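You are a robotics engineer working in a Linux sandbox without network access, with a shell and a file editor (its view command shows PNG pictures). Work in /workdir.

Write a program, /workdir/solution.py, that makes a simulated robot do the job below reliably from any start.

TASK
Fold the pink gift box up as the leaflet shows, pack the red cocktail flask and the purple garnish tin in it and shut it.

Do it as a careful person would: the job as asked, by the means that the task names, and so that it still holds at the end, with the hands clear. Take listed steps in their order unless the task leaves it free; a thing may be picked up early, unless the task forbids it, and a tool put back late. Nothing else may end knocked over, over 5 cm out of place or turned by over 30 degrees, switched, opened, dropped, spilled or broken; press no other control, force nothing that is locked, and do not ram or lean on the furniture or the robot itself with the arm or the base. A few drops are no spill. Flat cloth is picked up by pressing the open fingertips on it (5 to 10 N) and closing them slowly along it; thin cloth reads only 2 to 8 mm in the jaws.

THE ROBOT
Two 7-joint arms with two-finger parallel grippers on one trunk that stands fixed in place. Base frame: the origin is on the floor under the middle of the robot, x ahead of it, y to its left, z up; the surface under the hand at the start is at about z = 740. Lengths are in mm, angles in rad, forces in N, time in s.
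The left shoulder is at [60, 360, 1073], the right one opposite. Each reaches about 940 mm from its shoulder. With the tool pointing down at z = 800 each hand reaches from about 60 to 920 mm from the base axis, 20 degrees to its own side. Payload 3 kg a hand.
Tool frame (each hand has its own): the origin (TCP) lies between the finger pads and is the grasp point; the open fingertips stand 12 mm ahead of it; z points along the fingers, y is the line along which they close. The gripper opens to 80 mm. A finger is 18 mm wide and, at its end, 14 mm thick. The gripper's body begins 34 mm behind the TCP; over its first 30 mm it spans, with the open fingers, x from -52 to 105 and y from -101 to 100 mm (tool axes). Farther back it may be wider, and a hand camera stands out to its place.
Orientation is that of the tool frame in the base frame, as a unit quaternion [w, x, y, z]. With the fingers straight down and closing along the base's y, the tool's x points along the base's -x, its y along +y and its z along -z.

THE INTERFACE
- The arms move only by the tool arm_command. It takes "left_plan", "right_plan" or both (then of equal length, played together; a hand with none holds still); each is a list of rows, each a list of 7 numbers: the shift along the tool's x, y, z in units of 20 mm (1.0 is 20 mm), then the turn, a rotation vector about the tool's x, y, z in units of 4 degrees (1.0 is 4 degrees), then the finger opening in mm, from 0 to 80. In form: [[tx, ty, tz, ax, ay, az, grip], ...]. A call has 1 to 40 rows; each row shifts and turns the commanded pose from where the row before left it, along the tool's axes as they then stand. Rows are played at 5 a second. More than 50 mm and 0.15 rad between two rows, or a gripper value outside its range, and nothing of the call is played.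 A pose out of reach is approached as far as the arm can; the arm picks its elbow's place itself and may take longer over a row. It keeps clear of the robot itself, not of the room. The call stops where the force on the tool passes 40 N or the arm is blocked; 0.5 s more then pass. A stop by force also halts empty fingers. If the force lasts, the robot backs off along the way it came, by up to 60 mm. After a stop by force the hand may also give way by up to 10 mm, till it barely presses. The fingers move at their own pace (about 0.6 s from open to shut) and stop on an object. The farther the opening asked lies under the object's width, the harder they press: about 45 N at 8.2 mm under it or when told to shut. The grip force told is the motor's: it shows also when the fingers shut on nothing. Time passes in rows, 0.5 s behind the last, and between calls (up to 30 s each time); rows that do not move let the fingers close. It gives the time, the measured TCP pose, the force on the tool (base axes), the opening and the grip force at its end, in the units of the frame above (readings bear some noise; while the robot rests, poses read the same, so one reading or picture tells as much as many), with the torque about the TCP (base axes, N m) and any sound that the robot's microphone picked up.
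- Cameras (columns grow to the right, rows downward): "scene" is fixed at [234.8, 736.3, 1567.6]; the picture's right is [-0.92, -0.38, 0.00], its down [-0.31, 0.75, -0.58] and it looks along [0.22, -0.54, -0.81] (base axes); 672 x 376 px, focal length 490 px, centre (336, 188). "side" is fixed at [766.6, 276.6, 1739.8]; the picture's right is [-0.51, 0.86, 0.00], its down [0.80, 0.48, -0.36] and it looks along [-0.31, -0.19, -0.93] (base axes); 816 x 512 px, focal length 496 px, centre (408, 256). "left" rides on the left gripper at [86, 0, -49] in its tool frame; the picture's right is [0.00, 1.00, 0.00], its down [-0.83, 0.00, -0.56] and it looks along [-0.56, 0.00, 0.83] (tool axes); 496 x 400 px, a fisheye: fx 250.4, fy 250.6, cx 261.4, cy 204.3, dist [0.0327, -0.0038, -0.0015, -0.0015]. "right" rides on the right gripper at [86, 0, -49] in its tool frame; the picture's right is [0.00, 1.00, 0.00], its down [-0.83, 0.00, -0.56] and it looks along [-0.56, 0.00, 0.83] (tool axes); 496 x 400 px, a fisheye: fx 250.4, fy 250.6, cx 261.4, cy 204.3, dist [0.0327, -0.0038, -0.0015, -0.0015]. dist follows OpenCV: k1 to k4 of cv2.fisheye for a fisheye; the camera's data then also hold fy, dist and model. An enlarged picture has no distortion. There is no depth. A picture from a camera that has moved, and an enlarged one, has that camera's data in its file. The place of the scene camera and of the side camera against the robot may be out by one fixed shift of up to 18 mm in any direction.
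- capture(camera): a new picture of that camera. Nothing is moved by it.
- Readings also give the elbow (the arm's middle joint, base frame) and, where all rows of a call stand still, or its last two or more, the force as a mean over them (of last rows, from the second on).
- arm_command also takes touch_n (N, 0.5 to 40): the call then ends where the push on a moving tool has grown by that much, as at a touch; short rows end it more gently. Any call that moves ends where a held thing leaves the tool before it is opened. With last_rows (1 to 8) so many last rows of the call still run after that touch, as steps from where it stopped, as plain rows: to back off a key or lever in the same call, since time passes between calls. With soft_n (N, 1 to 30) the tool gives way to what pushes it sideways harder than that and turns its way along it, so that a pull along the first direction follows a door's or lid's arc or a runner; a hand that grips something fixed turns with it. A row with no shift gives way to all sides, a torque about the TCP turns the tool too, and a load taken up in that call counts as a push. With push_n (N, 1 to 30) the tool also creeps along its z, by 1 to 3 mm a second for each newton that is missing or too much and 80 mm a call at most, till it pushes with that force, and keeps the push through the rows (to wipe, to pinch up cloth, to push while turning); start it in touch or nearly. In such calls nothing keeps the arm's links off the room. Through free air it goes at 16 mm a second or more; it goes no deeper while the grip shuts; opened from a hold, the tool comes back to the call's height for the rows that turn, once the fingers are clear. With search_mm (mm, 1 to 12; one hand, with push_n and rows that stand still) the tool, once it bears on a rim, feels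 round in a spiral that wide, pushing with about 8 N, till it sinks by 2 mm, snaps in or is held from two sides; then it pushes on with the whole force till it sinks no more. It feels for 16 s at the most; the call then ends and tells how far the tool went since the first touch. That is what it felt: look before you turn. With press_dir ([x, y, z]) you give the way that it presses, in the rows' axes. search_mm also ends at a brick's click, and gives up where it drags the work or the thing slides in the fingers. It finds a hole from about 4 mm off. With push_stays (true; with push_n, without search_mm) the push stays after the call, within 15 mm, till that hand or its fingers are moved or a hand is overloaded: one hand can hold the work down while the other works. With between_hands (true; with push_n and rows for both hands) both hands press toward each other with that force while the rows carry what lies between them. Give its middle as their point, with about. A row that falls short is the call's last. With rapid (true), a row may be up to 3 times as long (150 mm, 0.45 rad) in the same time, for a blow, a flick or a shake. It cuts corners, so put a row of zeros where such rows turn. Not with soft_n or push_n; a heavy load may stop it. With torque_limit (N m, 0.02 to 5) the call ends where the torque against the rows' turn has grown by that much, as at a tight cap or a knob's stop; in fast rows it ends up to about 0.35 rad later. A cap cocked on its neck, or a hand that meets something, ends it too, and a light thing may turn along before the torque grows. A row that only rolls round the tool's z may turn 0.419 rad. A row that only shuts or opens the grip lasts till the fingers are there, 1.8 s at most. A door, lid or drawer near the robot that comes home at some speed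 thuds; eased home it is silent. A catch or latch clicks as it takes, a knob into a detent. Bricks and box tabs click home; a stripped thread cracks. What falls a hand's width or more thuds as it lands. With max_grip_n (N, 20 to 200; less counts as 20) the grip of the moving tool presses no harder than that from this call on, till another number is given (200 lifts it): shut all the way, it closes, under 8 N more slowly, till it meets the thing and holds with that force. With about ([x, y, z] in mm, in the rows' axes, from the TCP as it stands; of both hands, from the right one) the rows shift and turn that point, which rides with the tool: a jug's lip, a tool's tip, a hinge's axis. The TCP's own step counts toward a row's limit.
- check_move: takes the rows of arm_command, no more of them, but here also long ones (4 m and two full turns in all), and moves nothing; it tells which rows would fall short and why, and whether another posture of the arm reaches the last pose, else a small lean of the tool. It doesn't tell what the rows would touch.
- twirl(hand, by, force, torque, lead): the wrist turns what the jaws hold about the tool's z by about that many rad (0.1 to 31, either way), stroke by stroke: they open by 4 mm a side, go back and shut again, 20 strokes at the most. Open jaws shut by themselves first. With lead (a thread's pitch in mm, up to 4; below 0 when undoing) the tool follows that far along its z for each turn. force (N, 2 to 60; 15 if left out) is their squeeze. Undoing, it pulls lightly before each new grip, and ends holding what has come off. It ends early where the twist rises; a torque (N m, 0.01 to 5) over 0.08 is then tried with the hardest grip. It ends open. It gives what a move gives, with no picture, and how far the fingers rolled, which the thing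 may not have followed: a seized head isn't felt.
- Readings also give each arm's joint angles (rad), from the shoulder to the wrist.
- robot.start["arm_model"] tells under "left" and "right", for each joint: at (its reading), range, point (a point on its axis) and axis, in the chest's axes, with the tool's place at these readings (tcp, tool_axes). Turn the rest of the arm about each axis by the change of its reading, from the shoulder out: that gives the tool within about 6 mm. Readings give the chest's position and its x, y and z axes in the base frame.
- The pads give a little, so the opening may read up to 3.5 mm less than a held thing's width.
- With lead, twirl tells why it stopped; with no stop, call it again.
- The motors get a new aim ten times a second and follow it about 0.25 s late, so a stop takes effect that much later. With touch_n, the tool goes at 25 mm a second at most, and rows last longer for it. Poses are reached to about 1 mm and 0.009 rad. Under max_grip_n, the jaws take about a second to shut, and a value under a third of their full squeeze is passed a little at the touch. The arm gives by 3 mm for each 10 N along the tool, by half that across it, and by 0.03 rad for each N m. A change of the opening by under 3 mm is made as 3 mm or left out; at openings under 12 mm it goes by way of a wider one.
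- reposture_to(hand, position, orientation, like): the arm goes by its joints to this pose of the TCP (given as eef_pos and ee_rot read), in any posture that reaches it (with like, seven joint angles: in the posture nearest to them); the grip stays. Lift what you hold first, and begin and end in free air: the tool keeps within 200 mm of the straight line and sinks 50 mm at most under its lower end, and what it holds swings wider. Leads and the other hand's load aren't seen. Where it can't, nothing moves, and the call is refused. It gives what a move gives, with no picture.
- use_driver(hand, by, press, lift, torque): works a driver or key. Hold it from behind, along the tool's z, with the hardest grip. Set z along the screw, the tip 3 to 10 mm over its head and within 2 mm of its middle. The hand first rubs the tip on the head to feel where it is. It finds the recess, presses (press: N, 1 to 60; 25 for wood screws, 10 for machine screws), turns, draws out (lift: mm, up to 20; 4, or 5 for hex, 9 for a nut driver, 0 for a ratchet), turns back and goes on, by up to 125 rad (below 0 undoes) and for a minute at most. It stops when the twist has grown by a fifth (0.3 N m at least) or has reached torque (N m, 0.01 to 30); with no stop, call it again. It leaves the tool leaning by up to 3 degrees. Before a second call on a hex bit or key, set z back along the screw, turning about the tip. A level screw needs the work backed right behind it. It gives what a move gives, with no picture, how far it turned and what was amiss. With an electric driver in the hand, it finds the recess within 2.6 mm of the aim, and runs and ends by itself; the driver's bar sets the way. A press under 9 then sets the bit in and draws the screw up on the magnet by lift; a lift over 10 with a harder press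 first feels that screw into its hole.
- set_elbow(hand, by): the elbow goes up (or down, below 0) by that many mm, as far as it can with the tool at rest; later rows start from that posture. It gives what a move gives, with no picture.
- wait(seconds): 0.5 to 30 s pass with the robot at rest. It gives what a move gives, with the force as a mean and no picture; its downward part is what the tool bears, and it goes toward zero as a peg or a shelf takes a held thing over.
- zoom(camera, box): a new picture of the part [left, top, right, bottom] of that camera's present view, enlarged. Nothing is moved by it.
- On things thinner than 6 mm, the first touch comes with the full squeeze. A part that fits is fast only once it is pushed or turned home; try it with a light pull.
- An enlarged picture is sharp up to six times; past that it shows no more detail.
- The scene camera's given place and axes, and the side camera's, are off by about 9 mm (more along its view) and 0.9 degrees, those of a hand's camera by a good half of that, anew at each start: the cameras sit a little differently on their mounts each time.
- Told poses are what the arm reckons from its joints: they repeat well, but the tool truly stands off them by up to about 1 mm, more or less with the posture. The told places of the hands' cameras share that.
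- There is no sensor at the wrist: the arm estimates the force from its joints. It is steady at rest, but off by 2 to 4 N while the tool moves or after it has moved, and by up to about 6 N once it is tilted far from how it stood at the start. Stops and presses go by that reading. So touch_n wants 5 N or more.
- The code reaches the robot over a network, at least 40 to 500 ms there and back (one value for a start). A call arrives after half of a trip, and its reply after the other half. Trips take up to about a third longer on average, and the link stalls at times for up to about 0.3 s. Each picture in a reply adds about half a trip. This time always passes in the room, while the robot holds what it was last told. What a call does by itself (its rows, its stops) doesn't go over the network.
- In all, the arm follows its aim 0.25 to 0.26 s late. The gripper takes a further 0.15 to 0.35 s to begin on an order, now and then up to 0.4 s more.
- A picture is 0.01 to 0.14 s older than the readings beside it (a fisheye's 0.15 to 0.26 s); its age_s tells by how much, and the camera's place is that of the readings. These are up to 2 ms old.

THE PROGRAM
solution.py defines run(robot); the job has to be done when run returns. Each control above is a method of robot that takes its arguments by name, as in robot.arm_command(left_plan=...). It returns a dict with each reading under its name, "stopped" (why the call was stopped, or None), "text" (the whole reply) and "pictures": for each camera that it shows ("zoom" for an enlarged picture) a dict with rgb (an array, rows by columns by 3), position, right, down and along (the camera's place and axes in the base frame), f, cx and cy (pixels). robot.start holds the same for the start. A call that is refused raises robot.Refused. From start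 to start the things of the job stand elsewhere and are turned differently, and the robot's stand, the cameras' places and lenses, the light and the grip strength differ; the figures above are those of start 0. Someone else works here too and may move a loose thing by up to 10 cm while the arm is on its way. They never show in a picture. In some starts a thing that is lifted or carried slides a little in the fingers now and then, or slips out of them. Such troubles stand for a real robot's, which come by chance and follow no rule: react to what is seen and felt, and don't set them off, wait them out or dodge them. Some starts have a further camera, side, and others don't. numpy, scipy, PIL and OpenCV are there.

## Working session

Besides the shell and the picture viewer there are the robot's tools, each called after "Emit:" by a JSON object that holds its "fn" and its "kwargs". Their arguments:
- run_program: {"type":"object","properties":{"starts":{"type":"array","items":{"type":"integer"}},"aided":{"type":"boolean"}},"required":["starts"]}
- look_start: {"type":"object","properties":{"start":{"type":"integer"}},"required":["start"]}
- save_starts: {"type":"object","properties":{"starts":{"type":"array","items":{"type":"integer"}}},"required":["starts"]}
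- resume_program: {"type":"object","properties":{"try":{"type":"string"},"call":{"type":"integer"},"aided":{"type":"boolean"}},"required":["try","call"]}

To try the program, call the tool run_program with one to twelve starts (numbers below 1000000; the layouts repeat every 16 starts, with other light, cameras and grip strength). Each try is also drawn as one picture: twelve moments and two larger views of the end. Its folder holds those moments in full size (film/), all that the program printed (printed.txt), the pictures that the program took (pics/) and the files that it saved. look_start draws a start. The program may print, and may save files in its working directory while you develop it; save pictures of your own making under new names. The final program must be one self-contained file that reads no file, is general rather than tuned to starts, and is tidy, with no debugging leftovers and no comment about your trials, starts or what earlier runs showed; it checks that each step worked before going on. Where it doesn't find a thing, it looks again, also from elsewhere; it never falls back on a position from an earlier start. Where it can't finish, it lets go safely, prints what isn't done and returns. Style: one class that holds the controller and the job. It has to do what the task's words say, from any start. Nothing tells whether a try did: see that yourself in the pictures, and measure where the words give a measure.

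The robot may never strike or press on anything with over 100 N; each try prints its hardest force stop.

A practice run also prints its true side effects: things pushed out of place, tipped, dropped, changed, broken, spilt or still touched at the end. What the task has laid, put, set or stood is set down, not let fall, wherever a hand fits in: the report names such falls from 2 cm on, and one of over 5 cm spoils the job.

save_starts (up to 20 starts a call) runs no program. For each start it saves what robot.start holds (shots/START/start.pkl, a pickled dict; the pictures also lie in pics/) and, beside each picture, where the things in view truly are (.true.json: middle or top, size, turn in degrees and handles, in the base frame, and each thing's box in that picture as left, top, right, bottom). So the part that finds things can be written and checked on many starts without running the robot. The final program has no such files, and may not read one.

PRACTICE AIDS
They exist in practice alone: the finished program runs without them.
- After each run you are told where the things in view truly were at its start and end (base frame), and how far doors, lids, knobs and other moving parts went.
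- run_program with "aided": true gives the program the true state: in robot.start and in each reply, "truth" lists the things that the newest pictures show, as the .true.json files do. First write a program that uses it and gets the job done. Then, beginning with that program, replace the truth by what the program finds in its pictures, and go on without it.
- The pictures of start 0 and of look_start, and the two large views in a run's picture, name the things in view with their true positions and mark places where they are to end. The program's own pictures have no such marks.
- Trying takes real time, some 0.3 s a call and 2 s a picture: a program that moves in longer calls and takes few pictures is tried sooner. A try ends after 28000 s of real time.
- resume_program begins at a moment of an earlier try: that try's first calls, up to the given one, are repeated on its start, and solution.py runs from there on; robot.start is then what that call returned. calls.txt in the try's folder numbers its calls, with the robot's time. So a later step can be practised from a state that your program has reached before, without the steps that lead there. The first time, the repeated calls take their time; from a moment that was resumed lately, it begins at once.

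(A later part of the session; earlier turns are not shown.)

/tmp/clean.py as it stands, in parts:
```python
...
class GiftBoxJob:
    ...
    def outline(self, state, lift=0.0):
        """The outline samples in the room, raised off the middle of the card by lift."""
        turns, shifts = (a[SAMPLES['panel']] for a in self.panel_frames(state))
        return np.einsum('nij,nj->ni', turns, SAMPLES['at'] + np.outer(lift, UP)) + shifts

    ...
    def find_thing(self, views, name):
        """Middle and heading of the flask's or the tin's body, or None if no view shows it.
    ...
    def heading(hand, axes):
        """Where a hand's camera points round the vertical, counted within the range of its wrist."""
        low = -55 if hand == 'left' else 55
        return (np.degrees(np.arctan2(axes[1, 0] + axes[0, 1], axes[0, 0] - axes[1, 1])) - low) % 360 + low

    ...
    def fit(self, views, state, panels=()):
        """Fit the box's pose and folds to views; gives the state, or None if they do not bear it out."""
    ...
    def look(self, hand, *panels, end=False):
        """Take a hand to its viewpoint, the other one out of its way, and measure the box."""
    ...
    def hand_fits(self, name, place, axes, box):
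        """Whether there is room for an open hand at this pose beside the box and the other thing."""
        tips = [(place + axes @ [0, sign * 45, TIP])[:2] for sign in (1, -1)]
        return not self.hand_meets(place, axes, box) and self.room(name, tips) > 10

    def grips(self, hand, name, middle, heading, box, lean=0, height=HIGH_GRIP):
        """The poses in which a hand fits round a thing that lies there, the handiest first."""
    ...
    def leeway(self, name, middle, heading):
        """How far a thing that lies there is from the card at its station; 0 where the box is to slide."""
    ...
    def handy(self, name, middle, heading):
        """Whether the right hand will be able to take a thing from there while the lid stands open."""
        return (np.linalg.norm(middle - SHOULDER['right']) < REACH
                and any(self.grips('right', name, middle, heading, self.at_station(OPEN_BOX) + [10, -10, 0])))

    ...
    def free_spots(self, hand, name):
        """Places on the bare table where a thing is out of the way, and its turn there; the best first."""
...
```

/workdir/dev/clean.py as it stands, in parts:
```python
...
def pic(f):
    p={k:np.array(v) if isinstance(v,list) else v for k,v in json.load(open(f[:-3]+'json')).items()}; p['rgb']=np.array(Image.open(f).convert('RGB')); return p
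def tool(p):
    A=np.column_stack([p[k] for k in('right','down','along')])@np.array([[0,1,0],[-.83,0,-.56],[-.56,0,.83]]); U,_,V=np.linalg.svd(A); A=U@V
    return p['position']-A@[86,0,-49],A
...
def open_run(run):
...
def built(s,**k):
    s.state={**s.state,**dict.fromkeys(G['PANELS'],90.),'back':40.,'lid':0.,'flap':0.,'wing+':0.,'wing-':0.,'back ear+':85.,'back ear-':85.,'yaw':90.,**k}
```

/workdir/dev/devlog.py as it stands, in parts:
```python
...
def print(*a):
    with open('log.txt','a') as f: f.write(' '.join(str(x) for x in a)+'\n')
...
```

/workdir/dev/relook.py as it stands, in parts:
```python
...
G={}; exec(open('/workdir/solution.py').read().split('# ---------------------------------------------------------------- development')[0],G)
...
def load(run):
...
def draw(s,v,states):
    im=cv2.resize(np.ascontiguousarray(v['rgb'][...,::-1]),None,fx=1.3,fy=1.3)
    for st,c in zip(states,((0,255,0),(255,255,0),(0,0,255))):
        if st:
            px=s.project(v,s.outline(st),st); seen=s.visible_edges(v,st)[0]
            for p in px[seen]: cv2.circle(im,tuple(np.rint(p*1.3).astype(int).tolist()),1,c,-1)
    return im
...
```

View /tmp/m131.png

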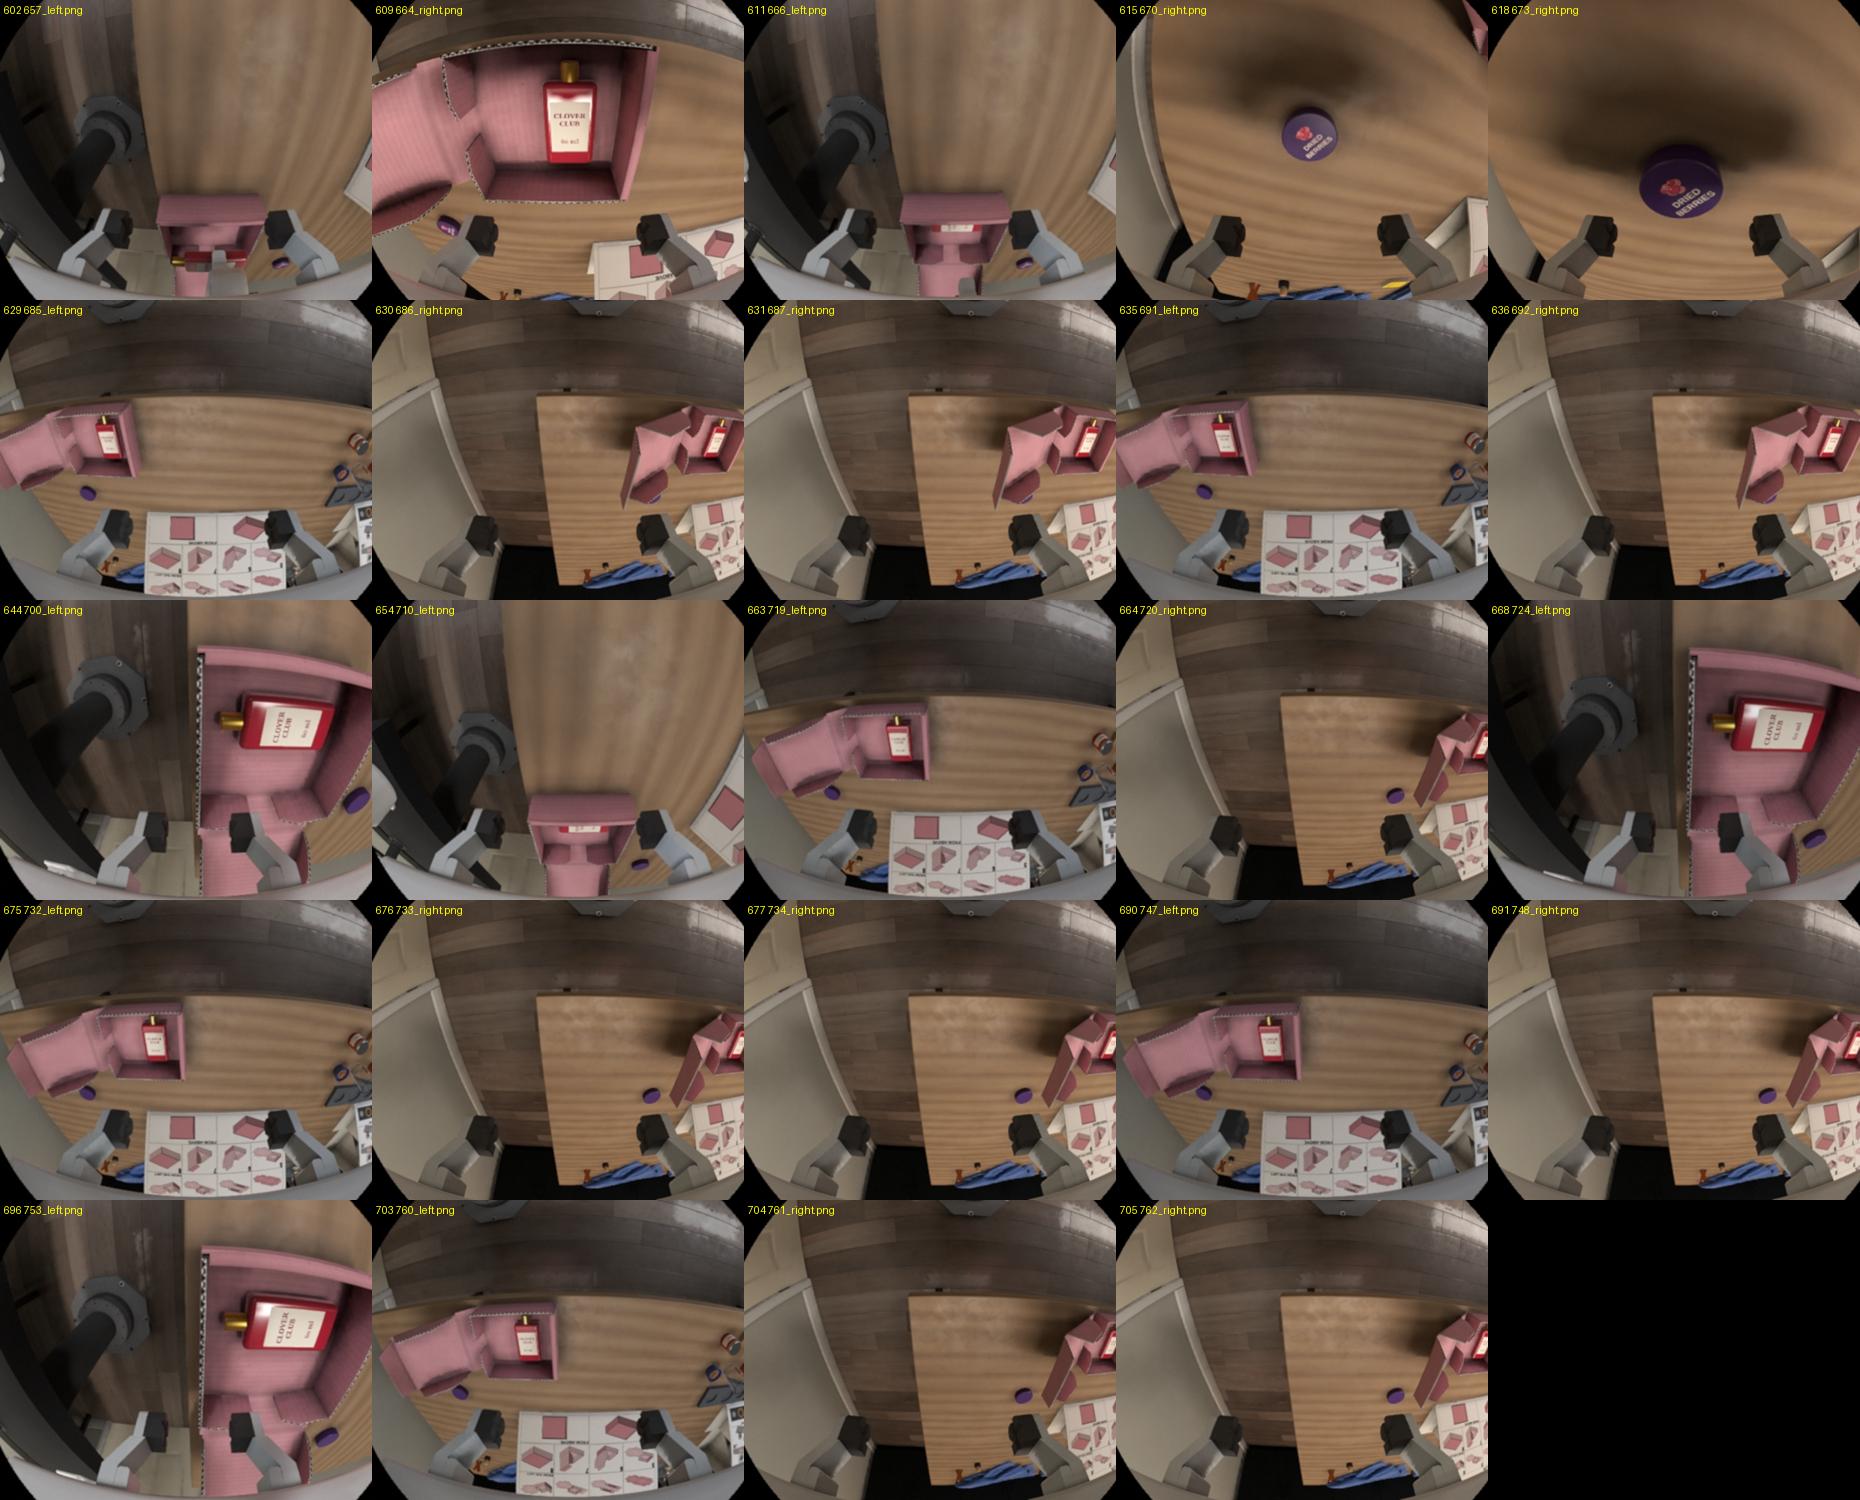

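```bash
cd /workdir && grep -n "^REACH\|^LEEWAY\|^SWEEP\|^HIGH_GRIP\|^LEANS\|^OPEN_BOX\|^THINGS\|^PARK\|^LOOKOUT\|^SHOULDER\|^AREA\|^CELL\|^TIP\|^TABLE\|LOW_GRIP" src/a_head.py; sed -n 20,116p src/d_hold.py; sed -n 1,250p src/b_see.py; cat dev/relook.py | head -40
```

```text
14:TABLE = 740.0
19:SHOULDER = {'left': np.array([60.0, 360.0]), 'right': np.array([60.0, -360.0])}
20:PARK = {'left': np.array([450.0, 500.0, 1040.0]), 'right': np.array([440.0, -170.0, 1040.0])}
21:LOOKOUT = {'left': np.array([440.0, 400.0, 1040.0]), 'right': PARK['right']}
26:TIP = 12.0                          # fingertips ahead of the TCP
46:THINGS = {'flask': (52.0, 90.0), 'tin': (52.0, 52.0)}   # width and length of the body
47:SWEEP = {'flask': 74.0, 'tin': 50.0}                    # how far it reaches from the fingers, with a margin
49:LOW_GRIP, HIGH_GRIP = 3.0, 8.7      # fingertips above the table; a high grip keeps the hand above the box's walls
50:LEANS = (0, 15, 25, 35, 45)         # a hand that leans reaches farther
51:LEEWAY = 28.0                       # what the fingers need beside the card
54:AREA = ((200.0, 1100.0), (-700.0, 850.0))   # where things are looked for
55:CELL, FINE_CELL = 5.0, 2.0
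148:OPEN_BOX = {**dict.fromkeys(PANELS, 90.0), 'back': 40.0, 'lid': 0.0, 'flap': 50.0}    # as it stands to be packed
                return
            depth += min(8, missing / 2)
        if missing > 12:
            raise RuntimeError('the fingers press on nothing')

    def pinch_side(self, hand, u, azimuth, radius=47.0, lean=0.0):
        """Take the near side wall between the fingers; gives the angle at which the tool stands."""
        def goal(back):
            angle = min(self.state[self.side(1)], 90.0)
            tilt = max(angle, 56.0)     # any flatter, and the hand would meet the table
            axes = self.astride(u, azimuth, tilt, radius, lean)[1]
            return self.astride(u, azimuth, (2 * angle + tilt) / 3, radius, lean)[0] - axes[:, 2] * back, axes
        self.approach(hand, goal(60), 36)
        self.move(hand, [goal(35), goal(0)], rest=1)
        self.holder, self.pinching = hand, True
        if not 1.2 < self.grip(hand, 0) < 5:
            raise RuntimeError('the fingers missed the side wall')
        return np.clip(self.state[self.side(1)], 56, 90)

    def swing_side(self, hand, u, azimuth, first, last, radius=47.0, lean=0.0):
        """Turn the near side wall, held in the fingers, about its crease."""
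        angles = np.linspace(first, last, int(abs(last - first) / 6) + 2)[1:]
        self.move(hand, [self.astride(u, azimuth, a, radius, lean) for a in angles], rest=1)
        self.state[self.side(1)] = last

    def clamp(self, hand, hold=None):
        """One hand holds the near side wall upright and down; the other is ready at its end."""
        if self.holder == hand and self.pinching:
            return
        self.release()
        self.look(OTHER[hand], self.side(1))
        u, azimuth, lean = hold or ((48, 0, 30) if hand == 'left' else (-56, 180, -20))
        tilt = self.pinch_side(hand, u, azimuth, 42, lean)
        self.swing_side(hand, u, azimuth, tilt, 90, 42, lean)
        self.swing_side(hand, u, azimuth, 90, 90, 38, lean)
        self.observe(OTHER[hand])

    def carry(self, hand, centre, goal, degrees, step=15.0):
        """Turn the held box about a point of it while that point goes to a goal."""
        start, way = self.aim[hand], []
        for share in np.linspace(0, 1, 9 + int(abs(degrees) / 8))[1:]:
            place, axes = self.swung(start, centre, UP, degrees * share)
            way.append((place + (goal - centre) * share, axes))
        if not self.feasible((hand, way)):
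            raise RuntimeError('the box cannot be taken there')
        x, y, _ = goal + rot(UP, degrees) @ (self.at(0, 0, 0) - centre)
        self.move(hand, way, step=step, turn=0.07, rest=1)
        self.state.update(x=x, y=y, yaw=(self.state['yaw'] + degrees) % 360)

    def rock(self, tipped):
        """Rock the box by its near side wall from its base onto its open lid, or back again."""
        if self.state['tipped'] == tipped:
            return
        self.release()
        self.travel('left', self.viewpoint('left'))
        self.look('right', 'back')
        back = self.state['back'] - 2       # less what the lid sags
        past = (back + BALANCE) / 2 - 1     # let go here, it settles on the lid without bouncing back
        angles = np.linspace(0, -past - (0, 2, -2)[self.tries % 3] if tipped else back, 9)
        with self.elbow_at('left', ELBOW_OUT['left'] if tipped else -0.3):      # setting it down swings the elbow out
            self.clamp('left')
            self.move('left', [self.pitched(self.pose('left'), -END_U, angle) for angle in angles], step=7, rest=1)
            self.state['tipped'] = tipped
            self.release()
        self.look('right', 'back')

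    def square_up(self, shift=0.0):
        """Slide the box by its near side wall to the place where both arms can work on it."""
        def askew():
            return 180 - 90 * self.facing - self.state['yaw'] % 360
        goal = np.array([*self.station, TABLE]) + [0, shift, 0]
        for _ in range(3):
            off = np.abs([*(goal - self.at(0, 0, 0))[:2], askew()]) / [11, 13, 4]
            if off.max() < (2 if self.state['tipped'] else 1):
                return
            self.release()
            self.rock(False)
            angle = max(self.state[self.side(1)], 56)
            holds = [('right', -55, 180, 0), ('right', -60, 180, -15)]
            holds.insert(0 if angle > 66 else 2, ('left', 0, 0, 0))
            first = self.tries % 2 if self.state['back'] < 8 else 0     # a raised lid is in the right hand's way
            for hand, u, azimuth, lean in holds[first:] + holds[:first]:
                self.park(OTHER[hand])
                over, pinch = (self.astride(u, azimuth, angle, radius, lean) for radius in (107, 47))
                place, axes = self.swung(pinch, self.at(0, 0, 0), UP, askew())
                way = next(self.routes(hand, over, 36)) + [pinch, (place + goal - self.at(0, 0, 0), axes)]
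                if self.feasible((hand, way)):
                    break
            else:
                raise RuntimeError('neither hand can bring the box to its place')
            self.pinch_side(hand, u, azimuth, lean=lean)
            self.carry(hand, self.at(0, 0, 0), goal, askew())
            self.release()
            self.look(hand, self.side(1))
        raise RuntimeError('the box does not come to its place')

    def turn_round(self):
    # ------------------------------------------------------------ pictures

    def make_view(self, hand, picture):
        """A hand camera's picture, with maps of the colours that matter."""
        rgb = cv2.GaussianBlur(picture['rgb'].astype(np.float32), (0, 0), 0.8)
        red, green, blue = cv2.split(rgb)
        light = (red + green + blue) / 3 + 10
        view = {**picture, 'hand': hand, 'axes': np.column_stack([picture[key] for key in ('right', 'down', 'along')])}
        usable = (light > 28) & self.unhidden(view)
        magenta = (red + blue - 2 * green) / light
        warmth = (red - blue) / light
        if hand not in self.cast:
            warm = usable & (warmth > np.percentile(warmth[usable], 60))
            wood = warm & (magenta < np.percentile(magenta[warm], 20) + 0.1)
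            self.cast[hand] = np.median(magenta[wood]), np.median(warmth[wood])
        magenta -= self.cast[hand][0]
        warmth -= self.cast[hand][1]
        pink = ramp(magenta, 0.1, 0.26)
        level = np.clip(magenta, 0, 0.6) * usable
        groove = ramp(cv2.morphologyEx(level, cv2.MORPH_BLACKHAT, np.ones((9, 9), np.uint8)), 0.05, 0.3)
        wood = ramp(warmth, -0.26, -0.16) * (1 - pink)
        maps = {'usable': 1, 'pink': pink, 'wood': wood, 'ink': magenta * light,
                'vote': 1.2 * pink - 0.8 * wood - 0.2,
                'groove': cv2.GaussianBlur(groove, (0, 0), 1.0),
                'orange': red - blue, 'yellow': (green - blue) / light,
                'flask': ramp(warmth, 0.0, 0.12) * magenta,
                'tin': ramp(warmth, -0.28, -0.38) * ramp(magenta, 0.08, 0.18) * (warmth > -1)}
        return {**view, **{key: (value * usable).astype(np.float32) for key, value in maps.items()}}

    def unhidden(self, view):
        """The pixels of a view that neither its own gripper's body nor the other hand fills."""
        mask = np.ones(view['rgb'].shape[:2], np.uint8)
        mask[int(0.87 * len(mask)):] = 0
        place, axes = self.pose(OTHER[view['hand']])
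        for block in HAND_BLOCKS:
            points = np.stack(np.meshgrid(*(np.linspace(*span, 4) for span in block)), -1).reshape(-1, 3)
            points = place + points @ axes.T
            ahead = points[(points - view['position']) @ view['along'] > -20]
            if len(ahead):
                cv2.fillConvexPoly(mask, cv2.convexHull(self.project(view, ahead).astype(np.int32)), 0)
        return mask > 0

    def camera(self, view, state=None):
        """Place and axes of a view's camera, corrected for how it sits on its mount."""
        mount = np.array([(state or self.state)[view['hand'], k] for k in range(6)])
        return view['position'] + view['axes'] @ mount[:3], view['axes'] @ cv2.Rodrigues(np.radians(mount[3:]))[0]

    def project(self, view, points, state=None):
        """Pixels of points in a fisheye view."""
        place, axes = self.camera(view, state)
        x, y, z = np.moveaxis((points - place) @ axes, -1, 0)
        radius = np.hypot(x, y) + 1e-9
        angle = np.arctan2(radius, z)
        bend = np.polyval([*view['dist'][::-1], 1], np.minimum(angle, 1.4) ** 2)
        scale = angle * bend / radius
        return np.stack([view['cx'] + view['f'] * x * scale, view['cy'] + view['fy'] * y * scale], -1)

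    def plan_view(self, view, key, height=0.0, cell=CELL):
        """One of a view's maps, laid out on a level plane: rows are x, columns y."""
        x, y = np.meshgrid(np.arange(*AREA[0], cell), np.arange(*AREA[1], cell), indexing='ij')
        return read(view[key], self.project(view, np.stack([x, y, np.full_like(x, TABLE + height)], -1)))

    # ------------------------------------------------------------ box model

    @staticmethod
    def panel_frames(state):
        """Turns and shifts that take each panel from the flat blank to its place.

        A tipped box lies on its back wall; a pitched one stands on the foot of its front wall.
        """
        foot, pitch = (-END_U, -state['back']) if state['tipped'] else (END_U, state['pitch'])
        turn, tilt = rot(UP, state['yaw']), rot((0, 1, 0), pitch)
        middle = np.array([state['x'], state['y'], TABLE + CREASE_Z]) + foot * (turn - turn @ tilt)[:, 0]
        frames = {'base': (turn @ tilt, middle)}
        for name, (parent, crease, out, _) in PANELS.items():
            if parent:
                turn, shift = frames[parent]
                fold, crease = rot((out[1], -out[0], 0), state[name]), np.array([*crease, 0.0])
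                frames[name] = turn @ fold, shift + turn @ (crease - fold @ crease)
        return tuple(np.array(column) for column in zip(*frames.values()))

    def outline(self, state, lift=0.0):
        """The outline samples in the room, raised off the middle of the card by lift."""
        turns, shifts = (a[SAMPLES['panel']] for a in self.panel_frames(state))
        return np.einsum('nij,nj->ni', turns, SAMPLES['at'] + np.outer(lift, UP)) + shifts

    def render(self, view, state):
        """What a view should show: the box's silhouette and the pixels of its outlines."""
        turns, shifts = self.panel_frames(state)
        eye = self.camera(view, state)[0]
        facing = np.sign(np.einsum('ni,ni->n', eye - shifts, turns[:, :, 2]))
        lift = CARD_HALF * facing[SAMPLES['panel']]
        pixels = self.project(view, self.outline(state, lift), state)
        mask = np.zeros(view['pink'].shape, np.uint8)
        for ring in RINGS:
            cv2.fillPoly(mask, [np.rint((pixels[ring] - 0.5) * 8).astype(np.int32)], 1, shift=3)
        return mask.astype(np.float32), pixels, lift

    def visible_edges(self, view, state):
        """Which outline samples no panel hides, and which of these show a cut face."""
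        turns, shifts = self.panel_frames(state)
        eye, points = self.camera(view, state)[0], self.outline(state)
        seen = SAMPLES['kind'] > 0
        for index, (turn, shift) in enumerate(zip(turns, shifts)):
            start, end = (points - shift) @ turn, (eye - shift) @ turn
            crosses = (start[:, 2] * end[2] < 0) & (np.abs(start[:, 2]) > 2)
            hit = start + (end - start) * (start[:, 2:] / (start[:, 2:] - end[2] + 1e-9))
            seen &= ~(crosses & (read(self.panel_map, hit[:, :2] + MAP_ORIGIN) == index + 1))
        sight = eye - points
        out = np.einsum('nij,nj->ni', turns[SAMPLES['panel']], SAMPLES['out'])
        width = 2 * CARD_HALF * view['f'] * np.einsum('ni,ni->n', out, sight) / np.einsum('ni,ni->n', sight, sight)
        cut = (SAMPLES['kind'] == 2) & (width > 1.3) & (points[:, 2] > TABLE + 8)
        return seen, seen & (cut | (SAMPLES['kind'] == 3))

    def agreement(self, views, state, grooves=False):
        """How well a state of the box explains the pink in the views."""
        score = 0.0
        for view in views:
            score += float(np.vdot(self.render(view, state)[0], view['vote']))
            if grooves:
                pixels = self.project(view, self.outline(state), state)
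                score += 40 * read(view['groove'], pixels)[self.visible_edges(view, state)[1]].sum()
        return score

    def match_edges(self, view, state, span):
        """Pair the model's edges with those that a view shows within span pixels.

        Gives the samples paired, their lifts, the pixels found, the directions
        searched, and how many samples the view plainly contradicts.
        """
        mask, pixels, lift = self.render(view, state)
        seen, cut = self.visible_edges(view, state)
        points = self.outline(state)
        turns, sight = self.panel_frames(state)[0][SAMPLES['panel']], points - self.camera(view, state)[0]
        edge_on = np.abs(np.einsum('ni,ni->n', turns[:, :, 2], sight)) < EDGE_ON * np.linalg.norm(sight, axis=1)
        along = np.einsum('nij,nj->ni', turns, SAMPLES['along'])
        middles = self.project(view, points, state)
        tangent = self.project(view, points + along, state) - middles
        size = np.linalg.norm(tangent, axis=1, keepdims=True)
        tangent /= size + 1e-9
        normal = tangent[:, ::-1] * [1, -1]
        normal *= np.where(read(mask, pixels + 2 * normal) > read(mask, pixels - 2 * normal), -1, 1)[:, None]

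        def covered(offset):
            return read(mask, pixels + offset * normal) > 0.5
        rim = seen & ~edge_on & (SAMPLES['kind'] < 3) & covered(-3) & ~covered(1.5) & ~covered(3.5) & ~covered(6)
        groove = cut & covered(-6) & covered(6)
        inside = cv2.erode(view['usable'], np.ones((3, 3)), borderValue=0)
        index = np.flatnonzero((rim | groove) & (size[:, 0] > 0.25) & (read(inside, pixels) > 0.5))
        if not len(index):
            return index, lift * 0, np.zeros((0, 2)), np.zeros((0, 2)), 0
        lift = np.where(rim | (SAMPLES['kind'] == 3), lift, 0.0)
        start = np.where(rim[:, None], pixels, self.project(view, self.outline(state, lift), state))[index]
        rim, normal, tangent = rim[index], normal[index], tangent[index]

        offsets = np.arange(-span - 5, span + 5.1, 0.5)
        lines = start[:, None] + offsets[:, None] * normal[:, None]
        ink, pink, wood, dark = (np.mean([read(view[key], lines + k * tangent[:, None]) for k in (-2, 0, 2)], 0)
                                 for key in ('ink', 'pink', 'wood', 'groove'))
        kernel = np.arange(-10, 11) * np.exp(-0.5 * (np.arange(-10, 11) / 2.5) ** 2)
        fall = cv2.filter2D(ink, -1, -kernel[None] / np.abs(kernel).sum())[:, 10:-10]
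        step = np.clip(pink[:, 4:-16] - pink[:, 16:-4], 0, 1)
        response = np.where(rim[:, None], fall * (step > 0.5) / 8, dark[:, 10:-10] * 3)
        offsets = offsets[10:-10]
        best = np.argmax(response * (1 - 0.5 * (offsets / span) ** 2), axis=1)
        rows = np.arange(len(best))
        near = np.abs(np.arange(len(offsets)) - best[:, None]) <= 4
        weight = np.clip(response - 0.6 * response[rows, best][:, None], 0, None) * near + 1e-9
        found = start + normal * ((weight @ offsets) / weight.sum(1))[:, None]
        good = (response[rows, best] > 0.6) & (best > 0) & (best < len(offsets) - 1)
        middle = pink.shape[1] // 2
        wrong = rim & ~good & ((wood[:, middle - 9] > 0.6) | (pink[:, middle + 9] > 0.6))
        return index[good], lift, found[good], normal[good], int(wrong.sum())

    def refine(self, views, state, spread, spans=(9, 5, 3, 3)):
        """Fit the named values to the edges in the views; spread is how far each may be off.

        Gives the state, the uncertainty of each value, the number of edge points
        that agree with it and their share of all that say anything.
        """
        names, prior, state = list(spread), dict(state), dict(state)
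        sigma = np.array([spread[n] for n in names], float)
        for span in spans:
            pairs = [self.match_edges(view, state, span) for view in views]

            def misfit(guess):
                return np.concatenate([
                    np.einsum('ni,ni->n', self.project(view, self.outline(guess, lift)[index], guess) - found, normal)
                    for view, (index, lift, found, normal, _) in zip(views, pairs)])
            error = misfit(state)
            slope = np.column_stack([(misfit({**state, n: state[n] + 0.05}) - error) / 0.05 for n in names])
            gone = np.array([state[n] - prior[n] for n in names])
            change = np.zeros(len(names))
            for scale in (span, span / 2, span / 4, span / 4):
                weight = 1 / (1 + ((error + slope @ change) / scale) ** 2) ** 2 / EDGE_NOISE ** 2
                stiffness = slope.T @ (slope * weight[:, None]) + np.diag(sigma ** -2)
                change = -np.linalg.solve(stiffness, slope.T @ (weight * error) + gone / sigma ** 2)
            for name, delta in zip(names, change):
                state[name] += delta
        error = np.abs(error + slope @ change)
        agree = int((error < 2).sum())
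        share = agree / max(1, len(error) + sum(pair[4] for pair in pairs))
        return state, dict(zip(names, np.sqrt(np.diag(np.linalg.inv(stiffness))))), agree, share

    def slide(self, views, state, steps=(12, 6, 3)):
        """Shift and turn the model for as long as it covers the pink better."""
        best = self.agreement(views, state)
        for step in steps:
            for _ in range(12):
                guesses = [{**state, name: state[name] + sign * step / (4 if name == 'yaw' else 1)}
                          for name in POSE for sign in (1, -1)]
                scores = [self.agreement(views, guess) for guess in guesses]
                if max(scores) <= best:
                    break
                best, state = max(scores), guesses[int(np.argmax(scores))]
        return state

    def scan(self, views, state, names):
        """The angles of these folds that suit the views best; a panel is tried with the one that hangs on it."""
        def best(group, step):
            guesses = [dict(zip(group, angles)) for angles in product(np.arange(0.0, 112, step), repeat=len(group))]
            return max(({**state, **guess} for guess in guesses), key=merit)

        def merit(guess):
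            """Card springs back, so it takes more to show that a fold goes beyond what was expected."""
            gain = np.array([guess[name] - expected[name] for name in names])
            return self.agreement(views, guess, True) - 0.5 * np.abs(gain).sum() - 6 * np.maximum(gain - 12, 0).sum()
        expected = state
        for name in names:
            for child in names:
                if PANELS[child][0] == name:
                    state = max(state, best((name, child), 10), key=merit)
        for name in names:
            state = best((name,), 3)
        return state

    def search_table(self, views, state):
        """Look for the box, folded as it is, all over the table."""
        votes = np.mean([self.plan_view(view, 'vote', 3) for view in views], 0).astype(np.float32)
        half = int(350 / CELL)
        votes = cv2.copyMakeBorder(votes, half, half, half, half, cv2.BORDER_CONSTANT, value=0)
        found = []
        for yaw in range(0, 360, 5):
            points = self.outline({**state, 'x': 0, 'y': 0, 'yaw': yaw})[:, 1::-1] / CELL + half
            stamp = np.zeros((2 * half + 1,) * 2, np.float32)
            for ring in RINGS:
                cv2.fillPoly(stamp, [np.rint(points[ring]).astype(np.int32)], 1)
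            _, score, _, (column, row) = cv2.minMaxLoc(cv2.matchTemplate(votes, stamp, cv2.TM_CCORR))
            found.append((score, yaw, AREA[0][0] + row * CELL, AREA[1][0] + column * CELL))
        first = max(found)
# relook.py RUN n... : refit the looks with these call numbers offline; overlay in /tmp/look.png.  load(run) gives (look, pictures) pairs
import sys,pickle,glob,json,os,numpy as np,cv2
from PIL import Image
np.set_printoptions(precision=1,suppress=True,linewidth=200)
G={}; exec(open('/workdir/solution.py').read().split('# ---------------------------------------------------------------- development')[0],G)
class R: start=pickle.load(open('/workdir/shots/0/start.pkl','rb'))
def load(run):
    d=glob.glob(f'/workdir/runs/{run}*')[0]; looks,snaps,rec=pickle.load(open(d+'/dev.pkl','rb'))
    P=[(f,json.load(open(f))) for f in sorted(glob.glob(d+'/pics/*.json')) if 'true' not in f and not os.path.basename(f).startswith('000')]
    for l in looks:
        pics=[]
        for n,h in l['n']:
            last=[r for r in rec if r['n']<n]
            if not last: break
            r=last[-1]['r']; from scipy.spatial.transform import Rotation as Rot
            q=r[h+'_ee_rot']; c=np.array(r[h+'_eef_pos'])+Rot.from_quat([*q[1:],q[0]]).as_matrix()@[86,0,-49]
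            C=[(np.linalg.norm(c-j['position']),f,j) for f,j in P if f.endswith(h+'.json')]
            l['reading']=r; pics.append((n,h,[x for x in C if x[0]<14]))
        l['cands']=pics
    # file numbers rise with the call numbers: take the candidate whose offset is nearest the previous one
    off=None; out=[]
    for l in looks:
        pics=[]
        for n,h,C in l['cands']:
            if not C: continue
            num=lambda x:int(os.path.basename(x[1]).split('_')[0])
            x=min(C,key=lambda x:abs(num(x)-n-(off or 0))); off=num(x)-n
            pics.append((h,{**{k:np.array(v) if isinstance(v,list) else v for k,v in x[2].items()},'file':x[1][:-4]+'png'}))
        if len(pics)==len(l['n']): out.append((l,pics))
    return out
def views(s,l,pics):
    s.cast=dict(l['cast']); l['prior'].setdefault('pitch',0.0); l['prior'].setdefault('tipped',0.0); s.state=dict(l['prior']); s.reading=l['reading']
    return [s.make_view(h,{**p,'rgb':np.array(Image.open(p['file']).convert('RGB'))}) for h,p in pics]
def draw(s,v,states):
    im=cv2.resize(np.ascontiguousarray(v['rgb'][...,::-1]),None,fx=1.3,fy=1.3)
    for st,c in zip(states,((0,255,0),(255,255,0),(0,0,255))):
        if st:
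            px=s.project(v,s.outline(st),st); seen=s.visible_edges(v,st)[0]
            for p in px[seen]: cv2.circle(im,tuple(np.rint(p*1.3).astype(int).tolist()),1,c,-1)
    return im
```

```bash
cd /workdir && grep -n "REACH" src/a_head.py; cat > /tmp/r131.py <<'E'
import sys; sys.path.insert(0,'/workdir/dev')
from clean import *
np.set_printoptions(precision=1,suppress=True,linewidth=200)
s,F,view=open_run('078_start131')
print(s.edge,s.table_end,{k:round(s.state[k],1) for k in('x','y','yaw')})
PARK,DOWN=G['PARK'],G['DOWN']
def pair(a,b): return [view(F[a],tool(pic(F[b]))),view(F[b],tool(pic(F[a])))]
built(s,x=553.,y=178.,back=34.,flap=55.,**{'wing+':70.,'wing-':70.})
V=pair(629,630)
st=s.fit(V,s.state,('back','lid','flap','wing+','wing-','back ear+','back ear-'))
show=lambda st:{k:round(float(v),1) for k,v in st.items() if isinstance(k,str)} if st else None
print(show(st),s.q); s.state=st
s.things={'flask':s.find_thing(V,'flask'),'tin':s.find_thing(pair(635,636),'tin')}
print(s.things)
s.station=np.array([s.edge+91,st['y']])
ims=[]
for n in (644,654,668,696,723,750,777):
    v=view(F[n],(PARK['right'],DOWN))
    if n==654: s.state['y']+=110
    if n in(668,696,723,750,777):
        a={668:663,696:690,723:718,750:745,777:772}[n]
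        s.state=s.fit(pair(a,a+1),s.state) or s.state; print('  over',show(s.state),s.q)
    r=s.fit([v],s.state); print(n,show(r),s.q,tool(pic(F[n]))[0])
    ims.append(draw(s,v,[s.state,r]))
    if r: s.state=r
cv2.imwrite('/tmp/look.png',np.vstack([np.hstack(ims[:3]),np.hstack(ims[3:6])]))
import pickle; pickle.dump((s.state,s.things,s.station,s.cast,s.edge,s.table_end),open('/tmp/s131.pkl','wb'))
E
python3 /tmp/r131.py
```

```text
24:CRAMPED, REACH = 345.0, 785.0       # an upright hand works between these distances from its shoulder
460.0 -225.0 {'x': np.float64(647.8), 'y': np.float64(299.9), 'yaw': np.float64(287.4)}
{'x': 543.1, 'y': 183.2, 'yaw': 89.6, 'base': 90.0, 'front': 88.9, 'rim': 90.0, 'inner': 90.0, 'back': 33.6, 'lid': -0.3, 'flap': 48.2, 'side+': 90.9, 'wing+': 90.9, 'front ear+': 90.0, 'back ear+': 39.0, 'side-': 90.1, 'wing-': 93.3, 'front ear-': 90.0, 'back ear-': 86.9, 'tipped': 0.0, 'pitch': 0.0} (415, 0.9718969555035128)
{'flask': (array([557., 200.]), np.float64(180.0)), 'tin': (array([736.5,  67.5]), np.float64(315.0))}
644 {'x': 542.6, 'y': 181.8, 'yaw': 90.1, 'base': 90.0, 'front': 88.9, 'rim': 90.0, 'inner': 90.0, 'back': 33.0, 'lid': -0.6, 'flap': 48.2, 'side+': 90.9, 'wing+': 90.9, 'front ear+': 90.0, 'back ear+': 39.0, 'side-': 90.7, 'wing-': 93.5, 'front ear-': 90.0, 'back ear-': 86.3, 'tipped': 0.0, 'pitch': 0.0} (37, 0.9024390243902439) [466.5 183.4 847.9]
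654 {'x': 549.8, 'y': 290.9, 'yaw': 90.2, 'base': 90.0, 'front': 89.2, 'rim': 90.0, 'inner': 90.0, 'back': 33.0, 'lid': -0.6, 'flap': 48.2, 'side+': 90.6, 'wing+': 90.9, 'front ear+': 90.0, 'back ear+': 39.0, 'side-': 90.3, 'wing-': 93.5, 'front ear-': 90.0, 'back ear-': 86.3, 'tipped': 0.0, 'pitch': 0.0} (73, 1.0) [530.1 500.9 890.3]
  over {'x': 549.4, 'y': 291.1, 'yaw': 90.4, 'base': 90.0, 'front': 88.8, 'rim': 90.0, 'inner': 90.0, 'back': 33.5, 'lid': -0.4, 'flap': 48.6, 'side+': 91.0, 'wing+': 91.2, 'front ear+': 90.0, 'back ear+': 38.5, 'side-': 90.5, 'wing-': 93.9, 'front ear-': 90.0, 'back ear-': 86.1, 'tipped': 0.0, 'pitch': 0.0} (358, 0.9808219178082191)
668 {'x': 549.5, 'y': 290.0, 'yaw': 90.8, 'base': 90.0, 'front': 88.8, 'rim': 90.0, 'inner': 90.0, 'back': 32.7, 'lid': -0.6, 'flap': 48.6, 'side+': 91.0, 'wing+': 91.2, 'front ear+': 90.0, 'back ear+': 38.5, 'side-': 90.9, 'wing-': 93.9, 'front ear-': 90.0, 'back ear-': 85.8, 'tipped': 0.0, 'pitch': 0.0} (35, 0.9459459459459459) [471.2 290.8 847.2]
  over {'x': 549.7, 'y': 291.1, 'yaw': 90.3, 'base': 90.0, 'front': 88.5, 'rim': 90.0, 'inner': 90.0, 'back': 33.6, 'lid': -0.5, 'flap': 48.5, 'side+': 90.9, 'wing+': 91.1, 'front ear+': 90.0, 'back ear+': 38.1, 'side-': 90.6, 'wing-': 93.9, 'front ear-': 90.0, 'back ear-': 85.6, 'tipped': 0.0, 'pitch': 0.0} (357, 0.9780821917808219)
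696 None (37, 0.8222222222222222) [471.2 290.2 848. ]
  over {'x': 549.7, 'y': 291.0, 'yaw': 90.4, 'base': 90.0, 'front': 88.2, 'rim': 90.0, 'inner': 90.0, 'back': 33.9, 'lid': -0.9, 'flap': 48.5, 'side+': 90.9, 'wing+': 91.0, 'front ear+': 90.0, 'back ear+': 37.6, 'side-': 90.3, 'wing-': 93.9, 'front ear-': 90.0, 'back ear-': 85.3, 'tipped': 0.0, 'pitch': 0.0} (357, 0.9807692307692307)
723 {'x': 549.9, 'y': 291.2, 'yaw': 90.2, 'base': 90.0, 'front': 87.6, 'rim': 90.0, 'inner': 90.0, 'back': 34.0, 'lid': -0.6, 'flap': 48.5, 'side+': 91.4, 'wing+': 91.0, 'front ear+': 90.0, 'back ear+': 37.7, 'side-': 90.5, 'wing-': 93.7, 'front ear-': 90.0, 'back ear-': 84.8, 'tipped': 0.0, 'pitch': 0.0} (54, 0.8852459016393442) [471.1 291.1 847.6]
  over {'x': 549.6, 'y': 291.2, 'yaw': 90.4, 'base': 90.0, 'front': 87.6, 'rim': 90.0, 'inner': 90.0, 'back': 34.0, 'lid': -1.1, 'flap': 48.6, 'side+': 90.8, 'wing+': 91.0, 'front ear+': 90.0, 'back ear+': 37.5, 'side-': 90.3, 'wing-': 93.9, 'front ear-': 90.0, 'back ear-': 84.6, 'tipped': 0.0, 'pitch': 0.0} (354, 0.9806094182825484)
750 {'x': 549.5, 'y': 291.1, 'yaw': 90.3, 'base': 90.0, 'front': 87.6, 'rim': 90.0, 'inner': 90.0, 'back': 33.9, 'lid': -1.0, 'flap': 48.6, 'side+': 90.8, 'wing+': 91.0, 'front ear+': 90.0, 'back ear+': 37.5, 'side-': 90.1, 'wing-': 93.8, 'front ear-': 90.0, 'back ear-': 83.9, 'tipped': 0.0, 'pitch': 0.0} (47, 0.8392857142857143) [471.4 290.5 847.6]
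  over {'x': 549.7, 'y': 291.2, 'yaw': 90.3, 'base': 90.0, 'front': 87.8, 'rim': 90.0, 'inner': 90.0, 'back': 34.0, 'lid': -1.1, 'flap': 48.7, 'side+': 90.7, 'wing+': 91.0, 'front ear+': 90.0, 'back ear+': 37.4, 'side-': 90.2, 'wing-': 93.9, 'front ear-': 90.0, 'back ear-': 83.4, 'tipped': 0.0, 'pitch': 0.0} (359, 0.9808743169398907)
777 {'x': 550.1, 'y': 291.1, 'yaw': 90.1, 'base': 90.0, 'front': 87.7, 'rim': 90.0, 'inner': 90.0, 'back': 33.4, 'lid': -1.2, 'flap': 48.7, 'side+': 90.7, 'wing+': 91.0, 'front ear+': 90.0, 'back ear+': 37.4, 'side-': 91.0, 'wing-': 93.9, 'front ear-': 90.0, 'back ear-': 83.1, 'tipped': 0.0, 'pitch': 0.0} (39, 0.9069767441860465) [472.5 290.8 847.7]
```

View /tmp/look.png

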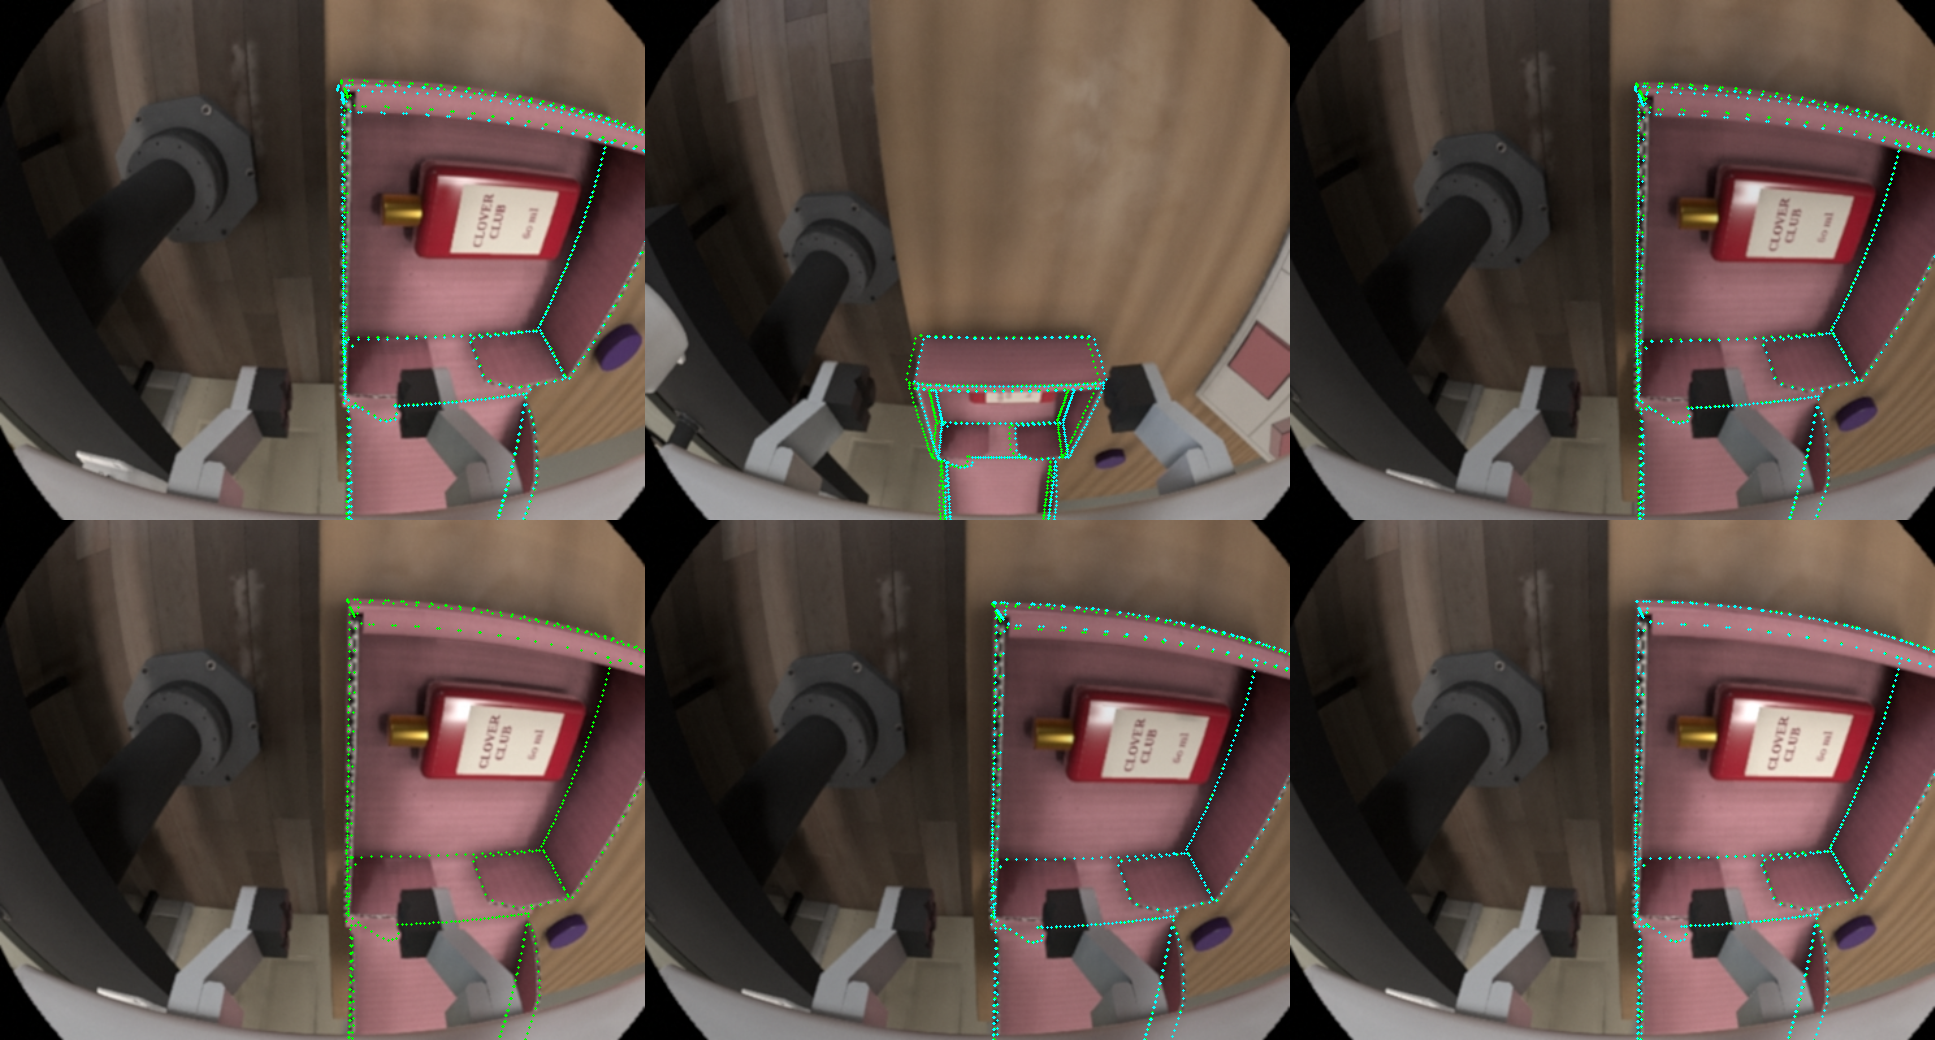

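```bash
cd /workdir; cat > /tmp/r131b.py <<'E'
import sys; sys.path.insert(0,'/workdir/dev')
from clean import *
np.set_printoptions(precision=1,suppress=True,linewidth=200)
s,F,view=open_run('078_start131')
s.state,s.things,s.station,s.cast,s.edge,s.table_end=pickle.load(open('/tmp/s131.pkl','rb'))
s.station=np.array([551.,180.])
def pair(a,b): return [view(F[a],tool(pic(F[b]))),view(F[b],tool(pic(F[a])))]
s.overviews=lambda: iter([pair(663,664)])
print('leeway',s.leeway('tin',*s.things['tin']),'handy',s.handy('tin',*s.things['tin']))
UP=G['UP']
for lean in G['LEANS']:
    P=list(s.grips('right','tin',*s.things['tin'],s.outline(s.state),lean,3.0)); print(lean,[round(s.heading('right',a)) for p,a in P][:8])
spots=list(s.free_spots('right','tin')); print(spots)
for lean in (0,15):
  for pose in list(s.grips('right','tin',*s.things['tin'],s.outline(s.state),lean,3.0))[:4]:
    print(lean,round(s.heading('right',pose[1])),[s.hand_fits('tin',pose[0]+[*(sp-s.things['tin'][0]),0],pose[1],s.outline(s.state)) for sp,t in spots])
for n in (615,618): print(tool(pic(F[n]))[0], s.heading('right',tool(pic(F[n]))[1]))
E
python3 /tmp/r131b.py
```

```text
leeway 83.10217673431511 handy False
0 [180, 225, 240, 255, 135, 270, 120, 285]
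15 [90]
25 [90]
35 [90]
45 [90]
[(array([700.,  35.]), 0), (array([710.,  45.]), 0), (array([720.,  55.]), 0)]
0 180 [False, False, False]
0 225 [False, False, False]
0 240 [False, False, False]
0 255 [False, False, False]
15 90 [False, False, False]
[763.2 -43.8 861.5] 195.15980827965328
[765.4 -43.2 791.3] 195.12929268699565
```

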